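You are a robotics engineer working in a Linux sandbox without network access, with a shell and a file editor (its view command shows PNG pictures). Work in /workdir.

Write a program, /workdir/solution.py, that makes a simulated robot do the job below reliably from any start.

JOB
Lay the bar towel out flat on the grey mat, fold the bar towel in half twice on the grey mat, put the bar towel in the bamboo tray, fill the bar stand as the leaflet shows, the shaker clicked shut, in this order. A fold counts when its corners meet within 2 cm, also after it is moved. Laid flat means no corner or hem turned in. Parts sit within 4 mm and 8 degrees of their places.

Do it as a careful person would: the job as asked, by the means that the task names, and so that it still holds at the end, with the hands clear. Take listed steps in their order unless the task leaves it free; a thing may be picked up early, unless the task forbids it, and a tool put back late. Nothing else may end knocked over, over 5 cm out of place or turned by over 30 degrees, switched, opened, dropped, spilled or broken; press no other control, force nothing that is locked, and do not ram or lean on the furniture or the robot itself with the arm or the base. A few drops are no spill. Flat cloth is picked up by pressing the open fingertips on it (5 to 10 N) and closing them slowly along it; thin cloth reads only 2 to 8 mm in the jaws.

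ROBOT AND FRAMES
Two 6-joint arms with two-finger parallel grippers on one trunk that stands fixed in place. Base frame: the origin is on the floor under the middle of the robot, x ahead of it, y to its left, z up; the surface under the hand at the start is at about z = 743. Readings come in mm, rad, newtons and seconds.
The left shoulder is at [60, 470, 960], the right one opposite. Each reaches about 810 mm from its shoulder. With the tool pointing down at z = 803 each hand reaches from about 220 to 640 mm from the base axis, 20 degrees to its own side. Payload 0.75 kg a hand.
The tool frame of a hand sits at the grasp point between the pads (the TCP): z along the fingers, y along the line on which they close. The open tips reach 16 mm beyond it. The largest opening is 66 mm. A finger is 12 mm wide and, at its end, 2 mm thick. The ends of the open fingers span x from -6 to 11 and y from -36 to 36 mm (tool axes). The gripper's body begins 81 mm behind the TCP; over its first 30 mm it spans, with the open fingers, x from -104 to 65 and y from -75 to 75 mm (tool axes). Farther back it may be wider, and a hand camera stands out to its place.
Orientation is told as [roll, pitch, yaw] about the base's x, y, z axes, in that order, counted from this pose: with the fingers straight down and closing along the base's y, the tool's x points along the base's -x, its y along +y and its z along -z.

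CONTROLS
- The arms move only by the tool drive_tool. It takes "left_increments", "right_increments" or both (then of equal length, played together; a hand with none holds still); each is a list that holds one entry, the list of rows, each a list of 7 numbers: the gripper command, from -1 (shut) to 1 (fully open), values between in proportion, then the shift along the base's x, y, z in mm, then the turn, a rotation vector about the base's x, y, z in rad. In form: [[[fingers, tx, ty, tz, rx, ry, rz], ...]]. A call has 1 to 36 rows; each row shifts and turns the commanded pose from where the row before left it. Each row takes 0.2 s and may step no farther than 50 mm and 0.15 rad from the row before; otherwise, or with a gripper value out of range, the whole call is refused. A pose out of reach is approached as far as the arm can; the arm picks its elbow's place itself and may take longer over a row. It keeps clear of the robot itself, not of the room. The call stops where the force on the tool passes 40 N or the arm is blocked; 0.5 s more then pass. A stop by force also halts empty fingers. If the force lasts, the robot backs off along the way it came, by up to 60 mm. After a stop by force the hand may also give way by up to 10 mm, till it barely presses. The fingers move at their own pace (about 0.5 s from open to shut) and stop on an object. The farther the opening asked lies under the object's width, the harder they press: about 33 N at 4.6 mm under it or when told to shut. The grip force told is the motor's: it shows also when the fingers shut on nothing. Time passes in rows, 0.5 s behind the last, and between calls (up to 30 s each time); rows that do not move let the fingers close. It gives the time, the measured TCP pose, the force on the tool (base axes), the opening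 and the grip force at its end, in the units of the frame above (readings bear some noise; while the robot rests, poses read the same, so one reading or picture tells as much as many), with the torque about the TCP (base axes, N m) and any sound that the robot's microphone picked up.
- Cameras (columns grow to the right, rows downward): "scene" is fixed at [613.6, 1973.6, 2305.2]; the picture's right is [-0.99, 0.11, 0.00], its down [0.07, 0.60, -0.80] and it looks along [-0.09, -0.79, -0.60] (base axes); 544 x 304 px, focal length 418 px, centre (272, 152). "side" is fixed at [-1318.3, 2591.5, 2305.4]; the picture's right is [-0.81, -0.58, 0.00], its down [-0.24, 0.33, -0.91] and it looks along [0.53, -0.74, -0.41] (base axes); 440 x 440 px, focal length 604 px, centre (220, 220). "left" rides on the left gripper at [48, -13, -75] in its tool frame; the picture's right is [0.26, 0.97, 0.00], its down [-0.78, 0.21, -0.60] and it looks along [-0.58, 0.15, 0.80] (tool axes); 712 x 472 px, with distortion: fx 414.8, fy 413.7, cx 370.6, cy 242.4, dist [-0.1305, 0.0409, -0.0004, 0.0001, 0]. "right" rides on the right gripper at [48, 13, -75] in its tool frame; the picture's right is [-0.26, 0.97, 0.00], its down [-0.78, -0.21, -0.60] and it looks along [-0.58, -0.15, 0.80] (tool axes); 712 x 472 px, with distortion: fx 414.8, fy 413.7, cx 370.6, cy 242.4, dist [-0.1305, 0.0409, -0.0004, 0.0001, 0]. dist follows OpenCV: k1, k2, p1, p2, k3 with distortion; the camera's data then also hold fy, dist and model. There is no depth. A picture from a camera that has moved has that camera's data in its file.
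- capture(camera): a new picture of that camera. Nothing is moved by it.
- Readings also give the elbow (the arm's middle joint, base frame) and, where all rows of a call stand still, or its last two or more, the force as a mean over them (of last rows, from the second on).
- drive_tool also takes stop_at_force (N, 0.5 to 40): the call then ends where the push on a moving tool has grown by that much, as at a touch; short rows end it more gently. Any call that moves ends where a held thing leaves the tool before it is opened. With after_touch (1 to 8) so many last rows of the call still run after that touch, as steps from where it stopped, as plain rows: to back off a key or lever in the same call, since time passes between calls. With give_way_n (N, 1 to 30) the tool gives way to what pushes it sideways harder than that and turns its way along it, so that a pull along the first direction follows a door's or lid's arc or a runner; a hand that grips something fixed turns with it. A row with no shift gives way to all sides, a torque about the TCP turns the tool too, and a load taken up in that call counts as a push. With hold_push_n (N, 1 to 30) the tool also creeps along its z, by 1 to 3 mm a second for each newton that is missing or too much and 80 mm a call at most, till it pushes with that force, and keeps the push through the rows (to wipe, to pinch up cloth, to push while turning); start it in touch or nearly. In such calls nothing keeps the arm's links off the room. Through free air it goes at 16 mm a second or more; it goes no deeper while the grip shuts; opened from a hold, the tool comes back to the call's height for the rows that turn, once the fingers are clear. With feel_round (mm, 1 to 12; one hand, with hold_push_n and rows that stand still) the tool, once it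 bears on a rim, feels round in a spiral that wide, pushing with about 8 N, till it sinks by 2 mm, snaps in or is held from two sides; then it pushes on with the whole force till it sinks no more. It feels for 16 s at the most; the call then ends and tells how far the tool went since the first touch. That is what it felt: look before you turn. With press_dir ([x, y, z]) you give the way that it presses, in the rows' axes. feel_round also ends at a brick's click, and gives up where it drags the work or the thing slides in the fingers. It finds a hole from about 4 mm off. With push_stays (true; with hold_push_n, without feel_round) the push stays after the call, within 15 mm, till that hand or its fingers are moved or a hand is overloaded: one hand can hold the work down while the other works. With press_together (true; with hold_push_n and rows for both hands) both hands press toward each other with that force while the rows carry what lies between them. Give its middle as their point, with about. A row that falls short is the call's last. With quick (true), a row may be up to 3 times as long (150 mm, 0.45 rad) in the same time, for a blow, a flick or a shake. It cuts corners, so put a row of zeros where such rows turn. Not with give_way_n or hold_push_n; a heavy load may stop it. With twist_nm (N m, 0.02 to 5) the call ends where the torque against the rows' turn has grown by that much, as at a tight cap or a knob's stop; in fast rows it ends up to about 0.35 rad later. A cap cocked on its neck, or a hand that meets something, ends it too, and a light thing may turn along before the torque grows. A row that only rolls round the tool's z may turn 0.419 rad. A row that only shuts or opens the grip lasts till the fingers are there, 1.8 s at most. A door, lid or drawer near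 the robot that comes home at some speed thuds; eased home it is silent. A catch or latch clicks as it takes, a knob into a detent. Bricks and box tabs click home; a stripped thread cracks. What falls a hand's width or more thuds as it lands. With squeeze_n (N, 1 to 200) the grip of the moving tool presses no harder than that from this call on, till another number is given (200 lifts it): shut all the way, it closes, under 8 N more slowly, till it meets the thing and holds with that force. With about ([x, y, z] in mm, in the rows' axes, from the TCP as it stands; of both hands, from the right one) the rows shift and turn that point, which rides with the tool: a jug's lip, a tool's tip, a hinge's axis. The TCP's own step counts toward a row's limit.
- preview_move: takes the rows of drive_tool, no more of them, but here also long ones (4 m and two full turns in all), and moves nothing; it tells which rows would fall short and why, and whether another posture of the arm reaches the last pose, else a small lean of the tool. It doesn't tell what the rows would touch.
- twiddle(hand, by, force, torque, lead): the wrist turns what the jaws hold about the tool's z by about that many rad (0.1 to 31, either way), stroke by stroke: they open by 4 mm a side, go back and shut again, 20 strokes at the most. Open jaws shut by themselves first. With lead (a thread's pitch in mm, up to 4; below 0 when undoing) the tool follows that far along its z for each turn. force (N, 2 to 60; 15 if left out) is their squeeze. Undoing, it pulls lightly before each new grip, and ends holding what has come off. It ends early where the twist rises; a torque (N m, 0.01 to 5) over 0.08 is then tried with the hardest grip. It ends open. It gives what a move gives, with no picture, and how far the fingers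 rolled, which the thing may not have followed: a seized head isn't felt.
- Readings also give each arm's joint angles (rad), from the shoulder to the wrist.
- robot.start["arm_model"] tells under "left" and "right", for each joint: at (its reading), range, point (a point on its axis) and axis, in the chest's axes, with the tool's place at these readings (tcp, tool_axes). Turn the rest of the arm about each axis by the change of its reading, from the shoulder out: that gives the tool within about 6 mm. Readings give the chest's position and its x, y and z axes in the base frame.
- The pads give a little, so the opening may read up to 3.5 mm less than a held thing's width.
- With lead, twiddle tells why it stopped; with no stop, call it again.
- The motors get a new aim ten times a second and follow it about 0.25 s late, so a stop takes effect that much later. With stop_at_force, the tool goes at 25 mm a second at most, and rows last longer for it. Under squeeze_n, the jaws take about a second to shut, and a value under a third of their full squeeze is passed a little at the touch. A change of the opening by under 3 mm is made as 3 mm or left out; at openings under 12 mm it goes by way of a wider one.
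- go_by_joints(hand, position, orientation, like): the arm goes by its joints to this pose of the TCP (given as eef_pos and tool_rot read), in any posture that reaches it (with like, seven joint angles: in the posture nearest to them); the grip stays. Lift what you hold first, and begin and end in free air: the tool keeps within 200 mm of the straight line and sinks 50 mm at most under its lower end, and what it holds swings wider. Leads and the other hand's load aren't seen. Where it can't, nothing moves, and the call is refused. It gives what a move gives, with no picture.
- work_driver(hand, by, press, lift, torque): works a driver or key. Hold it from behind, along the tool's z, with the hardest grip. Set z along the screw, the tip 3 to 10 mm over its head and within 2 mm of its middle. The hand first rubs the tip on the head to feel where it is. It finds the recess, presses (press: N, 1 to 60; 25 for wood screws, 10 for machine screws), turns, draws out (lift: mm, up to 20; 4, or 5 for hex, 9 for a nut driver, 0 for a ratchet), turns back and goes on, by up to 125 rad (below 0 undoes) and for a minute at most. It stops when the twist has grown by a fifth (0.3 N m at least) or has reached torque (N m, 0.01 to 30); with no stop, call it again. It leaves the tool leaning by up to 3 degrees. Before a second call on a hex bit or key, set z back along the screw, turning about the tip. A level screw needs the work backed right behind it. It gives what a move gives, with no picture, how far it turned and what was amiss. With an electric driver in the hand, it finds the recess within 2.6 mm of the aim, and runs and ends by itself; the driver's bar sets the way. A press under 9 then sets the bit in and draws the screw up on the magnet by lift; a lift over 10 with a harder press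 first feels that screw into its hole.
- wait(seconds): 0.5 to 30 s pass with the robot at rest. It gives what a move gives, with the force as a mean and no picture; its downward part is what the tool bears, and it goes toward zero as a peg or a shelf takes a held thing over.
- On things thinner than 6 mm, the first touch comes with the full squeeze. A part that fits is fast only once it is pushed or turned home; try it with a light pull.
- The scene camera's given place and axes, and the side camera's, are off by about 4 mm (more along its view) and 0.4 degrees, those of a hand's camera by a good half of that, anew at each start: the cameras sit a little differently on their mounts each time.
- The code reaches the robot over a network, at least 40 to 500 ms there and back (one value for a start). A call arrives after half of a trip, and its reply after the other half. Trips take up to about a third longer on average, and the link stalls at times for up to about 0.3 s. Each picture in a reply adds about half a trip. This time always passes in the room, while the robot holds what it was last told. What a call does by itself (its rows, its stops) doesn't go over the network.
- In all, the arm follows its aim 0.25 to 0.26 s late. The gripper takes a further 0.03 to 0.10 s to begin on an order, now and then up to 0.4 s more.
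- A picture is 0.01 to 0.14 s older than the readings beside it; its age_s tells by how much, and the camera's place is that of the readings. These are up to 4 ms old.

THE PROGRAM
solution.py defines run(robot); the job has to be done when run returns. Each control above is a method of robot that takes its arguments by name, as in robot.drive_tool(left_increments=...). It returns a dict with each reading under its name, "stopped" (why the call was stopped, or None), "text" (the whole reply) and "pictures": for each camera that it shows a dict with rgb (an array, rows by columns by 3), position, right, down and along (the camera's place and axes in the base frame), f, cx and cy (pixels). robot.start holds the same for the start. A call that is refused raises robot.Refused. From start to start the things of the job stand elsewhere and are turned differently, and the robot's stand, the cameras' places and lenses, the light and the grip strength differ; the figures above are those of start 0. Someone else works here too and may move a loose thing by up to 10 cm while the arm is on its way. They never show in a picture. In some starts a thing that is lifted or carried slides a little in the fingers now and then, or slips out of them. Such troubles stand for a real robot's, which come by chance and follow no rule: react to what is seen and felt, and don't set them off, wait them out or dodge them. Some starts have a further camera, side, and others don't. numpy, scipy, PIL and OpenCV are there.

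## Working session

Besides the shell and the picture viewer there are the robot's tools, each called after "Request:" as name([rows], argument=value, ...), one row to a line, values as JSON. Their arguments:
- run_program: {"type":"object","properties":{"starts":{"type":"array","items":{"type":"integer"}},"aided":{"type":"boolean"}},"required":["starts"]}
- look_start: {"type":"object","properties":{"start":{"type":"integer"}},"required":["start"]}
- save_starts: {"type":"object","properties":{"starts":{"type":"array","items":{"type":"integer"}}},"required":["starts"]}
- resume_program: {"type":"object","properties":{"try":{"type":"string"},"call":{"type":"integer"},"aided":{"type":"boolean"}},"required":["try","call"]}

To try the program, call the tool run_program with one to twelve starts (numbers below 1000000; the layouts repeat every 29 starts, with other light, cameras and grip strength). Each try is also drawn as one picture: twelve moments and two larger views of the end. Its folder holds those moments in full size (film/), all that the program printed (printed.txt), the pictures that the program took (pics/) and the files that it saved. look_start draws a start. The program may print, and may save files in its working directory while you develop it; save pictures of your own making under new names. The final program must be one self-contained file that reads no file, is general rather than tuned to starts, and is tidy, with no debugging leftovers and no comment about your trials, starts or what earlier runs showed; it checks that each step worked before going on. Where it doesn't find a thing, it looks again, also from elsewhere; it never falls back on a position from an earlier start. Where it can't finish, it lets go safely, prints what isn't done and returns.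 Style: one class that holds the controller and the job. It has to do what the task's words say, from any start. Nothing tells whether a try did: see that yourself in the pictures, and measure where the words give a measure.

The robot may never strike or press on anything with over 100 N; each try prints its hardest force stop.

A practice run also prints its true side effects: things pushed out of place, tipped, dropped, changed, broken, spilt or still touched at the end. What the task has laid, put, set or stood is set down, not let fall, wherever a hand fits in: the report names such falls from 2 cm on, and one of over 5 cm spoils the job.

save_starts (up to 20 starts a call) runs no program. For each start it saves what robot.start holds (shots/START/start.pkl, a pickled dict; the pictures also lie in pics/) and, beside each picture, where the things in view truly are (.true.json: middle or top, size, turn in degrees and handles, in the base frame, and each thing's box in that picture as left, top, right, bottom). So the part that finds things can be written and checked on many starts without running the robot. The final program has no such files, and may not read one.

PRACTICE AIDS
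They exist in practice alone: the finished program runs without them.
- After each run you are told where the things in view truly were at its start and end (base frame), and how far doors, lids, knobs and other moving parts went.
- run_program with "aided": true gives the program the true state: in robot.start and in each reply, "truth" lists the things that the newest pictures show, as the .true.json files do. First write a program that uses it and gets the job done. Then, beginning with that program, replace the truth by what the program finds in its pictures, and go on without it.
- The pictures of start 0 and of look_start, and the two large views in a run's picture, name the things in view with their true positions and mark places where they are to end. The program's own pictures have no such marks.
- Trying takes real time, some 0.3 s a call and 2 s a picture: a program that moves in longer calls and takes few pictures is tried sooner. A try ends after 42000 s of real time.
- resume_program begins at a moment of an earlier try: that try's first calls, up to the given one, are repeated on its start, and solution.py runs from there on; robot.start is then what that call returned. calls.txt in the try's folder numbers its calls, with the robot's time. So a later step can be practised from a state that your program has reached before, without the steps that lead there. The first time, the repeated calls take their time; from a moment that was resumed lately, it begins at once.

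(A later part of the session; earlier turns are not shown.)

```bash
cd /workdir && cat src/10_arm.py src/20_calib.py
```

```text
class Bartender:
    """Controls the two arms and does the job."""

    def __init__(self, robot):
        self.robot = robot
        self.now = robot.start
        self.arm = {hand: self.read_arm(robot.start, hand) for hand in HANDS}
        self.error = {hand: np.zeros(len(ARM_ERROR)) for hand in HANDS}
        self.slack = {hand: np.zeros(6) for hand in HANDS}
        self.opening = {hand: FULL_OPENING for hand in HANDS}
        self.mount = {hand: self.read_mount(robot.start, hand) for hand in HANDS}
        self.finger_shadow = {}
        self.mat = None
        self.mat_yaw = 0.0
        self.dice = np.random.default_rng(0)
        self.inset = {}
        self.parts = {}
        self.stand = None
        self.clicks = 0
        #INIT

    # ------------------------------------------------------------------ kinematics

    @staticmethod
    def read_arm(start, hand):
        model = start["arm_model"][hand]
        chest = np.array(start["chest position"])
        return {"at": np.array(model["at"])[JOINTS], "range": np.array(model["range"])[JOINTS],
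                "points": np.array(model["point"])[JOINTS] + chest, "axes": unit(np.array(model["axis"])[JOINTS]),
                "tcp": np.array(model["tcp"]) + chest,
                "tool": Rotation.from_matrix(np.array(model["tool_axes"]).T).as_matrix()}

    @staticmethod
    def read_pose(reply, hand):
        rotation = Rotation.from_euler("xyz", reply[hand + "_tool_rot"]).as_matrix() @ FINGERS_DOWN
        return np.array(reply[hand + "_eef_pos"], float), rotation

    def read_mount(self, start, hand):
        picture = start["pictures"][hand]
        position, rotation = self.read_pose(start, hand)
        axes = Rotation.from_matrix(np.c_[picture["right"], picture["down"], picture["along"]]).as_matrix()
        return rotation.T @ (picture["position"] - position), rotation.T @ axes

    def chain(self, hand, joints):
        """The arm as its motors tell it: TCP, tool rotation, and a point and the axis of each joint."""
        arm = self.arm[hand]
        steps = turn(arm["axes"] * (joints - arm["at"])[:, None])
        rotation, shift = np.eye(3), np.zeros(3)
        points, axes = np.empty((6, 3)), np.empty((6, 3))
        for i, step in enumerate(steps):
            points[i] = rotation @ arm["points"][i] + shift
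            axes[i] = rotation @ arm["axes"][i]
            rotation = rotation @ step
            shift = points[i] - rotation @ arm["points"][i]
        return rotation @ arm["tcp"] + shift, rotation @ arm["tool"], points, axes

    def weight_torque(self, hand, joints):
        _, rotation, points, axes = self.chain(hand, joints)
        centres = np.array([points[1:3].mean(0), points[[2, 4]].mean(0), points[4] + rotation @ [10, 0, 80]])
        borne = np.array([0.8, 0.7, 0.8]) * (np.arange(6)[:, None] <= [1, 2, 5])
        lever = borne @ centres - borne.sum(1)[:, None] * points
        return 9.81e-3 * (lever[:, 0] * axes[:, 1] - lever[:, 1] * axes[:, 0])

    def invert(self, hand, pose, joints):
        """Refine joint angles at which the chain nearly takes a pose."""
        for _ in range(2):
            position, rotation, points, axes = self.chain(hand, joints)
            miss = np.r_[(pose[0] - position) / 300, turn_vector(pose[1] @ rotation.T)]
            jacobian = np.c_[np.cross(axes, position - points) / 300, axes]
            joints = joints + np.linalg.solve(jacobian @ jacobian.T + 2e-3 * np.eye(6), jacobian @ miss)
        return joints

    def joints(self, hand):
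        return self.invert(hand, self.read_pose(self.now, hand), np.array(self.now[hand + "_joint angles"])[JOINTS])

    def true_pose(self, hand, joints, error=None, torque=None):
        error = self.error[hand] if error is None else error
        torque = self.weight_torque(hand, joints) if torque is None else torque
        position, rotation, _, _ = self.chain(hand, joints + error[:6] + error[6:12] * torque)
        return position + error[12:], rotation

    def pose(self, hand):
        return self.true_pose(hand, self.joints(hand))

    def tip(self, hand):
        position, rotation = self.pose(hand)
        return position + rotation @ TIP

    def shoulder(self, hand):
        return self.arm[hand]["points"][1]

    def outward(self, hand, point):
        """Heading from a hand's shoulder to a point."""
        return bearing(np.asarray(point)[:2] - self.shoulder(hand)[:2])

    def posture(self, hand, pose, near=None):
        """Closed-form joint angles with the elbow up, and the forearm rolled least or nearest to given angles."""
        arm = self.arm[hand]
        shoulder, elbow, wrist = arm["points"][[1, 2, 4]]
        upper, lower = norm(elbow - shoulder), norm(wrist - elbow)

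        def arm_angles(span):
            length = norm(span)
            lift = np.arccos((upper ** 2 + length ** 2 - lower ** 2) / (2 * upper * length))
            bend = np.arccos((length ** 2 - upper ** 2 - lower ** 2) / (2 * upper * lower))
            return np.array([arm["axes"][0, 2] * bearing(span), np.arccos(span[2] / length) - lift, bend])

        span = pose[0] - norm(arm["tcp"] - wrist) * pose[1][:, 2] - shoulder
        if not 130 < norm(span) < upper + lower - 7:
            return None
        joints = np.r_[arm["at"][:3] + arm_angles(span) - arm_angles(wrist - shoulder), 0, 0, 0]
        _, rotation, _, axes = self.chain(hand, joints)
        frame = np.c_[axes[3], axes[4], np.cross(axes[3], axes[4])]
        m = frame.T @ pose[1] @ rotation.T @ frame
        roll, pitch, spin = np.arctan2(m[1, 0], -m[2, 0]), np.arccos(min(m[0, 0], 1)), np.arctan2(m[0, 1], m[0, 2])
        if abs(wrap(roll - (0 if near is None else near[3]))) > np.pi / 2:
            roll, pitch, spin = wrap(roll + np.pi), -pitch, wrap(spin + np.pi)
        joints[3:] = roll, pitch, spin * np.sign(axes[3] @ axes[5])
        return joints

    def reach(self, hand, pose, near=None):
        """Joint readings at which the hand truly takes a pose, or None if it cannot with ease."""
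        error = self.error[hand]
        joints = self.posture(hand, (pose[0] - error[12:], pose[1]), near)
        low, high = (self.arm[hand]["range"] + [0.1, -0.1]).T
        if joints is None or (joints < low).any() or (joints > high).any():
            return None
        exact = self.invert(hand, (pose[0] - error[12:], pose[1]), joints)
        return exact - error[:6] - error[6:12] * self.weight_torque(hand, exact)

    def aloft(self, hand, point, rotation=None):
        """A pose at a point in the air, tipped outward no more than it takes to get there."""
        point = np.asarray(point, float)
        outward = self.outward(hand, point)
        for tilt in np.arange(0.0, 1.3, 0.05):
            tipped = turn(tilt * compass(outward - np.pi / 2)) @ (attitude(outward) if rotation is None else rotation)
            if self.reach(hand, (point + 8 * unit(point - self.shoulder(hand)), tipped)) is not None:
                break
        return point, tipped

    # ------------------------------------------------------------------ motion

    def gap(self, hand):
        return self.now[hand + "_finger_gap"]

    def force(self, hand):
        return np.array(self.now.get(hand + "_mean force", self.now[hand + "_contact_force"]))

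    def drive(self, steps, openings=None, **options):
        """Send rows of (shift, turn) for one or both hands. Tells why they were stopped, if they were."""
        rows, before = {}, {hand: self.joints(hand) for hand in steps}
        for hand, step in steps.items():
            wanted = np.broadcast_to((openings or {}).get(hand, self.opening[hand]), len(step))
            rows[hand] = np.c_[np.clip(wanted / FULL_OPENING * 2 - 1, -1, 1), step]
            self.opening[hand] = float(wanted[-1])
        for first in range(0, max(map(len, rows.values())), 36):
            batch = {hand + "_increments": [row[first:first + 36].tolist()] for hand, row in rows.items()}
            self.now = self.robot.drive_tool(**batch, **options)
            self.clicks += any(sound in str(self.now.get("heard")) for sound in ("snap", "click"))
            if self.now["stopped"]:
                break
        for hand, joints in before.items():
            moved = self.joints(hand) - joints
            self.slack[hand] = np.where(np.abs(moved) > 0.008, np.sign(moved), self.slack[hand])
        return self.now["stopped"]

    def aim_of(self, hand, joints, slack):
        """The commanded pose that holds the joints there, against their friction and the arm's weight."""
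        torque = self.weight_torque(hand, joints)
        return self.chain(hand, joints + slack * (JOINT_PLAY + LOAD_PLAY * np.abs(torque)) - JOINT_GIVE * torque)[:2]

    def follow(self, tracks, **options):
        """Lead the joints through equally long lists of angles, taking up their play on the way."""
        steps, slack = {}, dict(self.slack)
        for hand, track in tracks.items():
            last = self.joints(hand)
            aims = [self.aim_of(hand, last, slack[hand])]
            for joints in track:
                slack[hand] = np.clip(slack[hand] + (joints - last) * 4 / JOINT_PLAY, -1, 1)
                aims.append(self.aim_of(hand, joints, slack[hand]))
                last = joints
            steps[hand] = increments(aims)
        sizes = [np.maximum(norm(step[:, :3]) / 49, norm(step[:, 3:]) / 0.147) for step in steps.values()]
        pieces = np.max(sizes, axis=0).astype(int) + 1
        stopped = self.drive({hand: np.repeat(step / pieces[:, None], pieces, axis=0) for hand, step in steps.items()},
                             **options)
        self.slack = slack
        return stopped

    def glide(self, paths, step=35.0, **options):
        """Move hands in straight lines through equally long lists of poses, by about step each row."""
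        last = {hand: self.pose(hand) for hand in paths}
        tracks = {hand: [self.joints(hand)] for hand in paths}
        for poses in zip(*paths.values()):
            legs = {hand: (pose[0] - last[hand][0], turn_vector(pose[1] @ last[hand][1].T))
                    for hand, pose in zip(paths, poses)}
            count = int(max(max(norm(shift) / step, norm(spin) / max(0.13, step / 330)) for shift, spin in legs.values())) + 1
            for hand, (shift, spin) in legs.items():
                for part in np.arange(1, count + 1) / count:
                    pose = last[hand][0] + part * shift, turn(part * spin) @ last[hand][1]
                    joints = self.reach(hand, pose, tracks[hand][-1])
                    if joints is None:
                        raise Trouble(f"the {hand} hand cannot reach {np.round(pose[0])}")
                    tracks[hand].append(joints)
            last = dict(zip(paths, poses))
        return self.follow({hand: track[1:] for hand, track in tracks.items()}, **options)

    def swing(self, goals, **options):
        """Move hands through free air by evenly turning their joints."""
        ends, count = {}, 1
        for hand, pose in goals.items():
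            ends[hand] = self.reach(hand, pose)
            if ends[hand] is None:
                raise Trouble(f"the {hand} hand cannot reach {np.round(pose[0])}")
            count = max(count, int(np.abs(ends[hand] - self.joints(hand)).max() / 0.14) + 1,
                        int(norm(pose[0] - self.pose(hand)[0]) / 40) + 1)
        return self.follow({hand: np.linspace(self.joints(hand), end, count + 1)[1:] for hand, end in ends.items()},
                           **options)

    def settle(self, goals, within=1.5, tries=3):
        """Correct what the soft joints left undone."""
        for _ in range(tries):
            off = {hand: [pose] for hand, pose in goals.items() if norm(self.pose(hand)[0] - pose[0]) > within}
            if not off:
                return
            self.glide(off)

    def shift(self, hands, offset, **options):
        poses = {hand: self.pose(hand) for hand in hands}
        return self.glide({hand: [(pose[0] + offset, pose[1])] for hand, pose in poses.items()}, **options)

    def set_fingers(self, hands, opening, rows=1, **options):
        ramps = {hand: np.linspace(self.gap(hand), opening, rows + 1)[1:] for hand in hands}
        return self.drive({hand: np.zeros((rows, 6)) for hand in hands}, ramps, **options)

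    def pause(self, seconds):
        self.now = self.robot.wait(seconds=seconds)

    # ------------------------------------------------------------------ cameras and calibration

    def look(self, hand):
        """A picture from a hand's camera, with the camera's corrected place."""
        view = dict(self.robot.capture(camera=hand)["pictures"][hand])
        view.update(hand=hand, joints=self.joints(hand), gap=self.gap(hand))
        view["torque"] = self.weight_torque(hand, view["joints"])
        return self.place_view(view)

    def place_view(self, view, error=None):
        position, rotation = view["tool"] = self.true_pose(view["hand"], view["joints"], error, view["torque"])
        eye, axes = self.mount[view["hand"]]
        view.update(eye=position + rotation @ eye, axes=rotation @ axes)
        return view

    def viewing_pose(self, hand, target, rotation, distance, row=-0.15):
        """The pose in which a camera has the target before it; row shifts the target down the picture."""
        eye, axes = self.mount[hand]
        return target - rotation @ (eye + axes @ unit([0.0, row, 1.0]) * distance), rotation

    @staticmethod
    def crests(strength, normals, where):
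        """Sub-pixel places and normals of the pixels at which strength peaks across its normal."""
        rows, columns = np.nonzero(where)
        pixels, normal, middle = np.c_[columns, rows].astype(float), normals[where], strength[where]
        before, after = sample(strength, pixels - normal), sample(strength, pixels + normal)
        peak = (middle > before) & (middle >= after)
        pixels += normal * (0.5 * (before - after) / (before + after - 2 * middle - 1e-6))[:, None]
        return pixels[peak], normal[peak]

    def mat_marks(self, view):
        """Pixels and normals of the mat's border (normal toward the wood) and of its white cross."""
        image = cv2.GaussianBlur(view["rgb"].astype(np.float32), (0, 0), 1.2)
        light = image.mean(2)
        orange = image[..., 0] - image[..., 2]
        warmth = orange / (3 * light + 15)
        grey = ((warmth < 0.075) & (light > 90) & (image[..., 1] > 0.93 * light)).astype(np.float32)

        slope = np.dstack([cv2.Sobel(orange, -1, 1, 0), cv2.Sobel(orange, -1, 0, 1)]) / 8
        border, out = self.crests(norm(slope), unit(slope), norm(slope) > 5)
        keep = ((sample(grey, border - 4 * out) > 0.9) & (sample(grey, border - 9 * out) > 0.9)
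                & (sample(warmth, border + 4 * out) > 0.1) & (sample(light, border + 4 * out) > 65))
        border, out = border[keep], out[keep]

        xx, yy, xy = (cv2.Sobel(light, -1, *order) / 4 for order in ((2, 0), (0, 2), (1, 1)))
        ridge = np.hypot((xx - yy) / 2, xy) - (xx + yy) / 2
        cross, over = self.crests(ridge, compass(0.5 * np.arctan2(-2 * xy, yy - xx))[..., :2], (ridge > 1) & (grey > 0))
        keep = np.ones(len(cross), bool)
        for step in (7, 11):
            beside = np.array([cross - step * over, cross + step * over])
            shade = sample(light, beside)
            keep &= (sample(light, cross) > shade.max(0) + 5) & (np.ptp(shade, axis=0) < 10)
            keep &= sample(grey, beside).min(0) > 0.9
        pixels, normals = np.r_[border, cross[keep]], np.r_[out, over[keep]]
        inside = np.flatnonzero(in_picture(view, pixels, 7))[::5]
        return pixels[inside], normals[inside], inside < len(border)

    def mat_lines(self, view):
        """For each mark: its ray, the mat axis across its line, the line's offset, and its place on the table."""
        if "marks" not in view:
            view["marks"] = self.mat_marks(view)
        pixels, normals, is_border = view["marks"]
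        places = on_level(view, pixels, MAT_Z)
        along = unit(on_level(view, pixels + normals[:, ::-1] * [-1, 1], MAT_Z) - places)
        across = np.cross(UP, along) @ turn(self.mat_yaw * UP)
        axis = np.abs(across).argmax(1)
        facing = across[np.arange(len(axis)), axis]
        keep = (np.abs(facing) > 0.95) & (rays(view, pixels)[:, 2] < -0.2)
        offset = is_border * np.sign(facing) * MAT_HALF[axis]
        return lens_rays(view, pixels)[keep], axis[keep], offset[keep], places[keep]

    def find_mat(self, views):
        """A rough middle of the mat: the place that most marks agree on."""
        _, axis, offset, places = map(np.concatenate, zip(*map(self.mat_lines, views)))
        middle = []
        for i, span in enumerate(((300, 560), (-200, 200))):
            votes = (places[:, i] - offset)[axis == i]
            choices = np.arange(*span, 5.0)
            support = np.exp(-((votes - choices[:, None]) / 25) ** 2).sum(1)
            if support.max() < 30:
                return None
            middle.append(choices[support.argmax()])
        return at_height(middle, MAT_Z)

    def fit_mount(self, hand, views):
        """Find how a camera sits on its hand from the outline of the open fingers."""
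        bright = np.percentile([view["rgb"].max(2) for view in views], 70, axis=0).astype(np.float32)
        self.finger_shadow[hand] = grow(bright < 0.6 * np.percentile(bright, 80), 3)
        bright = cv2.GaussianBlur(bright, (0, 0), 1)
        half = views[0]["gap"] / 2
        edges = np.concatenate([(FINGER_EDGES + [0, half, 0]) * [1, side, 1] for side in (-1, 1)])
        cores = np.repeat([[3, -half, 8], [3, half, 8]], len(FINGER_EDGES), axis=0)
        points = np.linspace(edges[:, 0], edges[:, 1], 12, axis=1)
        eye, axes = self.mount[hand]

        def camera(change):
            return dict(views[0], eye=eye + 3.0 * change[:3], axes=turn(0.004 * change[3:]) @ axes)

        change = np.zeros(6)
        for width, scale in ((40, 10.0), (20, 3.0), (5, 1.0)):
            pixels = project(camera(change), points)
            out = unit(pixels[:, -1] - pixels[:, 0])[:, ::-1] * [-1, 1]
            out *= np.sign(((pixels[:, 0] - project(camera(change), cores)) * out).sum(1))[:, None]
            steps = np.arange(-width, width, 0.25)
            profile = sample(bright, pixels[:, :, None] + steps[:, None] * out[:, None, None])
            found = pixels + steps[(profile[..., 6:] - profile[..., :-6]).argmax(2) + 3][..., None] * out[:, None]
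            change = least_squares(lambda c: np.r_[soften(
                ((project(camera(c), points) - found) * out[:, None]).sum(2).ravel(), scale), c], change).x
        self.mount[hand] = camera(change)["eye"], camera(change)["axes"]

    def fit_arms(self, views):
        """Find the arms' errors and the mat's place from pictures of the mat. Tells the share of marks that fit."""
        size = len(ARM_ERROR)

        def adopt(values):
            self.error = {hand: values[i * size:(i + 1) * size] * ARM_ERROR for i, hand in enumerate(HANDS)}
            self.mat, self.mat_yaw = at_height(values[-3:-1] * 100, MAT_Z), values[-1] * 0.05
            for view in views:
                self.place_view(view)

        def misses(values):
            adopt(values)
            frame, result = turn(self.mat_yaw * UP), []
            for view, (ray, axis, offset) in zip(views, marks):
                eye, ray = (view["eye"] - self.mat) @ frame, ray @ view["axes"].T @ frame
                aside = offset - eye[axis]
                result.append(view["f"] * (ray[np.arange(len(axis)), axis] * eye[2] + ray[:, 2] * aside)
                              / np.hypot(aside, eye[2]))
            return np.concatenate(result)

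        values = np.r_[self.error["left"] / ARM_ERROR, self.error["right"] / ARM_ERROR, self.mat[:2] / 100,
                       self.mat_yaw / 0.05]
        for gate, scale in ((70, 15.0), (20, 3.0), (6, 1.5)):
            marks = []
            for view in views:
                ray, axis, offset, places = self.mat_lines(view)
                local = ((places - self.mat) @ turn(self.mat_yaw * UP))[:, :2]
                near = (np.abs(local[np.arange(len(axis)), axis] - offset) < gate) & (np.abs(local) < MAT_HALF + gate).all(1)
                marks.append((ray[near], axis[near], offset[near]))
            values = least_squares(lambda v: np.r_[0.15 * soften(misses(v), scale), v[:-3], v[-1]], values,
                                   max_nfev=12).x
        fits = np.abs(misses(values)) < 2
        return fits.sum() / max(len(fits), 50 * len(views))

    def resting_pose(self, hand):
        return np.array([330.0, SIDE[hand] * 330.0, 1010.0]), attitude(-SIDE[hand] * 0.7, 0.1)

    def calibrate(self):
        """Look at the mat from many sides to learn where the hands truly are."""
        for y, lean in ((170, -0.1), (260, 0.2), (130, -0.3)):
            self.swing({hand: (np.array([340.0, SIDE[hand] * y, 1010.0]), attitude(-SIDE[hand] * 0.9, lean))
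                        for hand in HANDS})
            self.mat = self.find_mat([self.look(hand) for hand in HANDS])
            if self.mat is not None:
                break
        else:
            raise Trouble("the grey mat is not to be seen")
        # Hand places from the mat's middle (ahead, outward, up), the view's heading beside it, and the lean.
        stations = ((-140, 250, 200, 0.0, 0.0), (-130, 430, 220, 0.0, 0.1), (0, 400, 200, 0.1, 0.0),
                    (110, 400, 220, 0.0, 0.0), (100, 270, 200, -0.2, 0.0), (0, 270, 290, 0.2, -0.2),
                    (20, 130, 200, -0.6, 0.0), (-40, 150, 190, 0.0, 0.5), (-120, 100, 260, 0.4, -0.1),
                    (-150, 20, 170, 0.3, 0.1), (-60, 50, 90, 0.0, 0.3), (-110, 150, 260, -0.2, 0.4))
        views = []
        for rise in (0, 30):
            for hand in HANDS:
                self.swing({OTHER[hand]: self.resting_pose(OTHER[hand])})
                for x, y, z, aside, lean in stations:
                    position = self.mat + [x, SIDE[hand] * y, z + rise]
                    heading = bearing(self.mat - position) + SIDE[hand] * aside
                    poses = [(position, attitude(heading, lean + more)) for more in (0, 0.2, 0.4)]
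                    poses = [pose for pose in poses if self.reach(hand, pose) is not None]
                    if poses:
                        self.swing({hand: poses[0]})
                        views.append(self.look(hand))
                self.fit_mount(hand, [view for view in views if view["hand"] == hand])
            if self.fit_arms(views) > 0.7:
                return
        raise Trouble("the arms could not be calibrated on the mat")
```

```bash
cd /workdir && cat src/50_bar_vision.py src/60_bar.py src/90_main.py
```

```text
    # ------------------------------------------------------------------ seeing the bar parts

    def see_edges(self, view):
        """Add to a view its colour gradients, and how clearly an edge runs through each pixel (as a double angle)."""
        if "slopes" not in view:
            image = cv2.GaussianBlur(np.log(view["rgb"].astype(np.float32) + 25), (0, 0), 1.0)
            dx, dy = view["slopes"] = [cv2.Sobel(image, -1, *order) / 8 for order in ((1, 0), (0, 1))]
            tensor = np.dstack([(dx * dx - dy * dy).sum(2), 2 * (dx * dy).sum(2), (dx * dx + dy * dy).sum(2)])
            tensor = cv2.GaussianBlur(tensor, (0, 0), 0.8)
            gold = np.clip((-0.22 - magenta(view["rgb"])) / 0.12, 0, 1)
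            dark = np.clip((0.55 - view["rgb"].max(2) / np.percentile(view["rgb"].max(2), 65)) / 0.15, 0, 1)
            clear = ~self.finger_shadow[view["hand"]]
            view["cues"] = (np.dstack([tensor[..., :2] / (tensor[..., 2:] + 0.0025), gold, dark, clear])
                            * clear[..., None]).astype(np.float32)
        return view

    @staticmethod
    def traced(view, points, tangents):
        """Pixels and normals of edge points."""
        pixels = project(view, points)
        return pixels, unit(project(view, points + 0.2 * tangents) - pixels)[:, ::-1] * [-1, 1]

    def likeness(self, views, name, profile, feet):
        """How well the views agree that a round shape stands at each place of a small patch."""
        middle = feet.mean(0)
        total, weight = 0.0, 0.7
        for view in views:
            if in_picture(view, project(view, middle + profile[-1, 0] / 2 * UP), -20):
                points, tangents = silhouette(profile, view["eye"] - middle)
                angles = 2 * bearing(self.traced(view, points + middle, tangents)[1].T)
                core = np.linspace(0, profile[-1, 0] * UP, 8)
                pixels = project(view, feet[:, None] + np.r_[core, points]).astype(np.float32)
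                inner, cues = np.split(cv2.remap(self.see_edges(view)["cues"], pixels, None, cv2.INTER_LINEAR), [8], 1)
                gold, dark = inner[..., 2].mean(1), inner[..., 3].mean(1)
                tone = {"bottle": dark - gold, "muddler": 0.5 - gold, "hole": 0.5 - gold}.get(name, gold)
                seen = cues[..., 4].mean(1)
                total += (cues[..., 0] * np.cos(angles) + cues[..., 1] * np.sin(angles)).mean(1) + 0.25 * tone * seen
                weight += seen
        return np.broadcast_to(total / weight, len(feet))

    def likeness_map(self, views, name, profile, grid):
        tiles = [np.split(band, band.shape[1] // 20, axis=1) for band in np.split(grid, len(grid) // 20)]
        return np.block([[self.likeness(views, name, profile, tile.reshape(-1, 3)).reshape(20, 20) for tile in band]
                         for band in tiles])

    def fit_edges(self, views, model, values, freedom, ignore=()):
        """Adjust the values of a model, which tells its edge points for a view, till they lie on the views' edges.

        Tells the values and the share of points that met an edge.
        """
        first = values = np.array(values, float)
        for reach in (7.0, 3.0, 1.5):
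            found = []
            for view in views:
                points, tangents, place = model(view, values)
                spots = place(values, points)
                pixels, normals = self.traced(view, spots, place(values, points + tangents) - spots)
                keep = in_picture(view, pixels) & (sample(self.see_edges(view)["cues"][..., 4], pixels) > 0.9)
                for name, foot in self.parts.items():
                    if name not in ignore:
                        keep &= ~hidden_by(PROFILES[name], view["eye"] - foot, spots - foot)
                if keep.sum() < 8:
                    continue
                pixels, normals, scale = pixels[keep], normals[keep], view["f"] / norm(spots[keep] - view["eye"])
                steps = np.linspace(-1, 1, 61)
                probes = (pixels[:, None] + (reach * scale + 1)[:, None, None] * steps[:, None] * normals[:, None])
                dx, dy = (cv2.remap(slope, probes.astype(np.float32), None, cv2.INTER_CUBIC) for slope in view["slopes"])
                nx, ny = normals.T[..., None, None]
                strength = (norm(dx * nx + dy * ny) - norm(dy * nx - dx * ny)) * (1 - 0.4 * steps ** 2)
                hits = probes[np.arange(len(probes)), strength.argmax(1)]
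                found.append((view, points[keep], hits, normals, np.clip(strength.max(1) / 0.05, 0, 1), 0.5 + 0.4 * scale))
            if not found:
                return first, 0.0

            def misses(values):
                return np.concatenate([((project(view, place(values, points)) - hits) * normals).sum(1) / blur
                                       for view, points, hits, normals, _, blur in found])

            trust = np.concatenate([entry[4] for entry in found])
            values = least_squares(lambda v: np.r_[trust * soften(misses(v), reach / 2), (v - first) / freedom], values).x
        return values, (trust * (np.abs(misses(values)) < 1.3)).mean()

    def fit_part(self, views, name, foot, rise=0.05):
        """The exact place of an upright part that stands near foot, and how well it fits there."""
        def model(view, foot):
            return *silhouette(PROFILES[name], view["eye"] - foot), np.add

        return self.fit_edges(views, model, foot, [20, 20, rise], [name])

    def fit_stand(self, views, stand):
        """The exact x, y and yaw of the stand, and how well it fits there."""
        pieces = [(ring(0, radius)[0] + [along, 0, 0], ring(0, radius)[1]) for along, radius in HOLES.values()]
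        corners = np.array([[1, 1, 0], [1, -1, 0], [-1, -1, 0], [-1, 1, 0]]) * [*STAND_HALF, 0]
        pieces += [(np.linspace(a, b, 14)[1:-1], np.tile(unit(b - a), (12, 1))) for a, b in zip(corners, np.roll(corners, 1, 0))]

        def place(values, points):
            return points @ turn(-values[2] * UP) + at_height(values, STAND_Z)

        return self.fit_edges(views, lambda *_: (*map(np.concatenate, zip(*pieces)), place), stand, [20, 20, 0.2])

    def search_bar(self, views, names):
        """Find the stand and the named parts anywhere beside the mat. Tells whether all of them were found."""
        x, y = np.mgrid[180:780:3, 100:700:3]
        grid = np.dstack([x, y + self.mat[1], np.full(x.shape, TABLE_Z)])
        holes = [(along, self.likeness_map(views, "hole", np.array([[STAND_Z - TABLE_Z, radius]]), grid))
                 for along, radius in HOLES.values()]
        yaws = np.radians(np.arange(0, 360, 2))
        votes = np.array([sum(ndimage.shift(hole, -along / 3 * compass(yaw)[:2], order=1) for along, hole in holes)
                          for yaw in yaws])
        best = np.unravel_index(votes.argmax(), votes.shape)
        self.stand = np.r_[grid[best[1:]][:2], yaws[best[0]]]
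        free = (np.abs((grid - grid[best[1:]]) @ turn(self.stand[2] * UP))[..., :2] > STAND_HALF + 5).any(2)
        maps = {name: self.likeness_map(views, name, PROFILES[name], grid) for name in names}
        self.maps = dict(maps, votes=votes.max(0) / 4)  #DBG
        while maps:
            name = max(maps, key=lambda name: (maps[name] * free).max())
            self.parts[name] = grid[np.unravel_index((maps.pop(name) * free).argmax(), free.shape)]
            free &= norm(grid - self.parts[name]) > PROFILES[name][:, 1].max() + 12
        self.stand, quality = self.fit_stand(views, self.stand)
        qualities = [quality]
        for name in names:
            self.parts[name], quality = self.fit_part(views, name, self.parts[name])
            qualities.append(quality)
        self.say('bar', np.array(qualities) * 100)  #DBG
        return min(qualities) > GOOD_FIT

    def see_label(self, views):
        """The heading of the bottle's label, a patch that is bluer than the glass below it."""
        out = compass(np.radians(np.arange(360)))
        total, weight = np.zeros((2, 360)), 0.02
        for view in views:
            foot = self.fit_part([view], "bottle", self.parts["bottle"])[0]
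            points = foot + 15.5 * out + np.r_[8:23:2, 30:45:2][:, None, None] * UP
            pixels = project(view, points)
            blue = sample(np.log((view["rgb"][..., 2] + 10.0) / (view["rgb"][..., 0] + 10.0)), pixels)
            seen = np.maximum((unit((view["eye"] - foot) * [1, 1, 0]) * out).sum(1) - 0.4, 0)
            seen *= sample(view["cues"][..., 4], pixels).min(0)
            for name in ("muddler", "tin", "dome"):
                seen *= ~hidden_by(PROFILES[name], view["eye"] - self.parts[name], points[8] - self.parts[name])
            contrast = blue[8:].mean(0) - blue[:8].mean(0)
            total += seen * np.array([contrast, ndimage.gaussian_filter1d(contrast, 4, order=1, mode="wrap")])
            weight += seen
        contrast, slope = total / weight
        sides = np.roll(slope, LABEL_DEGREES // 2) - np.roll(slope, -(LABEL_DEGREES // 2))
        return np.radians((ndimage.uniform_filter1d(contrast, LABEL_DEGREES, mode="wrap") + 3 * sides).argmax())

    # ------------------------------------------------------------------ filling the stand

    def room(self, points, skip=()):
        """How far points stay from the bar parts, also while they rise."""
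        gaps = [100.0]
        for name, foot in self.parts.items():
            if name not in skip:
                local = points - foot
                gaps.append((np.c_[local[:, 2], norm(local[:, :2])][:, None] - PROFILES[name]).max(2).min())
        return min(gaps)

    def seat(self, name):
        """Where a part's foot belongs."""
        if name in SITS_ON:
            top = self.parts[SITS_ON[name]] + PROFILES[SITS_ON[name]][-1, 0] * UP
        else:
            top = at_height(self.stand, STAND_Z) + HOLES[name][0] * compass(self.stand[2])
        return top - GRIPS[name][1] * UP

    def route(self, name, lean, first, last):
        """Poses that carry a part, clear of the others, from over its place to over its seat."""
        foot, seat = self.parts[name], self.seat(name)
        asides = wrap(last - self.outward("left", seat)), wrap(first - self.outward("left", foot))
        position, rotation = grip_pose(name, 0, 0, lean)
        shape = np.r_[hand_shape(grip_width(name)), (ring(-10, PROFILES[name][:, 1].max())[0] - position) @ rotation]
        level, stations = seat[2] + GRIPS[name][1] + 25, []
        for place, aside in zip(np.linspace(seat, foot, 20), np.linspace(*asides, 20)):
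            stations.append([place, self.outward("left", place) + aside])
            while self.room(placed(self.aloft("left", *grip_pose(name, at_height(place, level), stations[-1][1], lean)),
                                   shape), [name]) < 14:
                level += 10
            for station in stations[-2:]:
                station[0] = at_height(station[0], level)
        return [self.aloft("left", *grip_pose(name, place, heading, lean)) for place, heading in stations[::-1]]

    def plan_move(self, name, twist=None):
        """The lean and the two headings of a grip that best clears the other parts; it may have to turn the part."""
        hand = hand_shape(min(grip_width(name) + 16, FULL_OPENING))
        shaker = ["tin", "dome", "cap"] if name in SITS_ON else [name]

        def merit(place, heading, lean, skip):
            pose = grip_pose(name, place, heading, lean)
            if any(self.reach("left", raised(pose, rise)) is None for rise in (-10, 70)):
                return -np.inf
            stretch = norm(placed(pose, -200 * UP) - self.shoulder("left"))
            return (min(self.room(placed(pose, hand), skip), 14) - max(stretch - 560, 0) / 10
                    - wrap(heading - self.outward("left", place)) ** 2 / 2)

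        plans = []
        headings = np.radians(np.arange(0, 360, 10))
        for lean in np.arange(0.0, 0.75, 0.1):
            taking = np.array([merit(self.parts[name], heading - (twist or 0), lean, [name]) for heading in headings])
            for i, heading in enumerate(headings):
                first = taking.argmax() if twist is None else i
                total = taking[first] + merit(self.seat(name), heading, lean, shaker) - 8 * lean
                plans.append((total, lean, headings[first] - (twist or 0), heading))
        total, *plan = max(plans)
        self.say('plan', name, total, np.degrees(plan))  #DBG
        if total == -np.inf:
            raise Trouble(f"the {name} cannot be brought to its place")
        return plan

    def look_over(self, place, heading, lean):
        """Raise the empty left hand over all the parts, and take a picture from over a place."""
        position, rotation = self.pose("left")
        if position[2] < OVER_BAR_Z - 10:
            self.glide({"left": [self.aloft("left", at_height(position, OVER_BAR_Z), rotation)]}, 15)
        self.opening["left"] = FULL_OPENING
        self.swing({"left": self.aloft("left", at_height(place, OVER_BAR_Z), attitude(heading, lean))})
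        return self.look("left")

    def look_down_at(self, target, heading, lean):
        return self.look_over(target - (OVER_BAR_Z - target[2]) * np.tan(lean) * compass(heading), heading, lean)

    def check_part(self, name, heading, lean):
        """Find a part's exact place, with the hand held as it will work there."""
        view = self.look_down_at(self.parts[name] + PROFILES[name][-1, 0] / 2 * UP, heading, lean)
        foot, quality = self.fit_part([view], name, self.parts[name])
        self.say('check', name, foot - self.parts[name], quality, self.off(name, foot), self.tr(name).get('tilt'))  #DBG
        if quality < GOOD_FIT:
            raise Trouble(f"the {name} is not where it should be")
        self.parts[name] = foot

    def check_seat(self, name, heading, lean):
        if name in SITS_ON:
            return self.check_part(SITS_ON[name], heading, lean)
        stand, quality = self.fit_stand([self.look_down_at(self.seat(name), heading, lean)], self.stand)
        self.say('stand', (stand - self.stand) * [1, 1, 100], quality)  #DBG
        if quality < GOOD_FIT:
            raise Trouble("the stand is not where it was")
        self.stand = stand

    def label_turn(self):
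        """Look at the bottle from all round. Tells how far to turn it for its label to face the stand's front."""
        headings = self.outward("left", self.parts["bottle"]) + np.array([-2.3, -0.9, 0.9, 2.3])
        views = [self.look_over(self.parts["bottle"] - 150 * compass(heading), heading, 0.25) for heading in headings]
        self.say('label', np.degrees(wrap(self.see_label(views) - self.mat_yaw - np.radians(self.tr('bottle')['yaw'] - 90))))  #DBG
        return wrap(self.stand[2] - np.pi / 2 - self.see_label(views))

    def levers(self, point):
        """How a point of the left tool moves with each joint."""
        position, rotation, points, axes = self.chain("left", self.joints("left"))
        return np.cross(axes, position + rotation @ point - points)

    def lower(self, point, target, gate, least):
        """Lower a point of the left tool toward a target till something bears it, or it is at the least height.

        Waist and wrist, which have little play, keep it over the target, with most care at the height of the gate.
        Tells the height that is left.
        """
        miss, pressure = target - placed(self.pose("left"), point), 0.0
        while pressure < 3.5 and -miss[2] > least + 1:
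            drop = np.clip((-miss[2] - gate) / 3, 3.5, 10)
            if 0 < -miss[2] - gate < 7 and norm(miss[:2]) > 0.9:
                drop = 1.5
            joints = self.reach("left", raised(self.pose("left"), -drop), self.joints("left"))
            if joints is None:
                raise Trouble("the left hand is at the end of its reach")
            joints += np.linalg.pinv(self.levers(point)[:, :2].T * [1, 0, 0, 0, 1, 0]) @ (0.7 * miss[:2])
            if self.follow({"left": [joints]}):
                raise Trouble("the left hand was stopped on its way down")
            miss, before = target - placed(self.pose("left"), point), miss
            pressure = max(0.0, pressure + 0.6 * drop - (miss - before)[2])
            self.say('   lower', -miss, pressure, self.force('left'))  #DBG
        return -miss[2]

    def check_grip(self, name):
        if abs(self.gap("left") - grip_width(name)) > 5:
            raise Trouble(f"the {name} is not in the hand")

    def take_part(self, name, heading, lean):
        """Grip a part after a last look at it. Tells where its foot is in the tool frame."""
        self.check_part(name, heading, lean)
        foot, height = self.parts[name], GRIPS[name][0]
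        position, rotation = grip_pose(name, foot, heading, lean)
        self.opening["left"] = grip_width(name) + 16
        self.glide({"left": [self.aloft("left", at_height(position, OVER_BAR_Z), rotation), (position + 35 * UP, rotation)]}, 20)
        if self.lower(PAD, foot + height * UP, 0, 0) > 6:
            raise Trouble(f"the fingers did not get down to the {name}")
        self.set_fingers(["left"], grip_width(name) - 10, 5)
        self.say('grip', self.gap('left'), grip_width(name))  #DBG
        self.check_grip(name)
        position, rotation = self.pose("left")
        held = (foot - position) @ rotation
        return held - [0, (held + height * rotation[2])[1], 0]

    def carry_part(self, name, poses):
        """Lift a part gently, and lead it through poses."""
        for path, step in ((poses[:1], 10), (poses[1:], 25)):
            stopped = self.glide({"left": path}, step)
            self.check_grip(name)
            if stopped:
                raise Trouble(f"the hand was stopped while it carried the {name}")

    def press(self, point, force):
        """Press straight down with a point of the left tool, and let up again."""
        joints, bend = self.joints("left"), -force * self.levers(point)[:, 2] / 1000 * JOINT_GIVE
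        slack = np.clip(self.slack["left"] + bend / JOINT_PLAY, -1, 1) - self.slack["left"]
        self.drive({"left": increments([self.aim_of("left", joints + part * bend, self.slack["left"] + part * slack)
                                        for part in (0, 0.25, 0.5, 0.75, 1, 1, 1, 1, 0.5, 0)])})
        self.say('press', force, placed(self.pose('left'), point) - placed(self.true_pose('left', joints), point), self.now['left_contact_force'], self.clicks, self.now['stopped'])  #DBG

    def click_home(self, held):
        """Press ever harder till a click is heard. Tells whether it was."""
        for force in (7, 14, 20, 25, 30):
            if not self.clicks:
                self.press(held, force)
        return self.clicks > 0

    def insert(self, name, held, rotation):
        """Set a held part into its seat; where it meets the rim, lift it and try a little aside."""
        seat, depth = self.seat(name), GRIPS[name][1]
        self.clicks = 0
        for n in range(12):
            aim = seat + 1.3 * np.sqrt(n) * compass(2.4 * n)
            self.glide({"left": [(aim + (depth + 22) * UP - rotation @ held, rotation)]}, 15)
            self.look('left'); self.say('over', self.off(name, placed(self.pose("left"), held)), self.tr(name).get('tilt'))  #DBG
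            height = self.lower(held, aim, depth, -12)
            self.say('height', n, height, self.clicks)  #DBG
            self.check_grip(name)
            if height < -5:
                return False
            if height < min(depth - 2, 9) and (name not in SITS_ON or self.click_home(held)):
                return True
        return False

    def move_part(self, name):
        """Bring a part to its seat, and see that it is there. If it does not go in, it is put back."""
        lean, first, last = self.plan_move(name, self.label_turn() if name == "bottle" else None)
        self.check_seat(name, last, lean)
        held = self.take_part(name, first, lean)
        self.mark('held' + name)  #DBG
        route = self.route(name, lean, first, last)
        self.carry_part(name, route)
        seated = self.insert(name, held, attitude(last, lean))
        if not seated:
            self.carry_part(name, route[::-1])
            self.lower(held, self.parts[name], 0, -8)
        self.set_fingers(["left"], grip_width(name) + 16, 4)
        if not seated:
            raise Trouble(f"the {name} does not go into its place")
        self.parts[name] = self.seat(name)
        self.check_part(name, last, lean)


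def run(robot):
    Bartender(robot).work()
```

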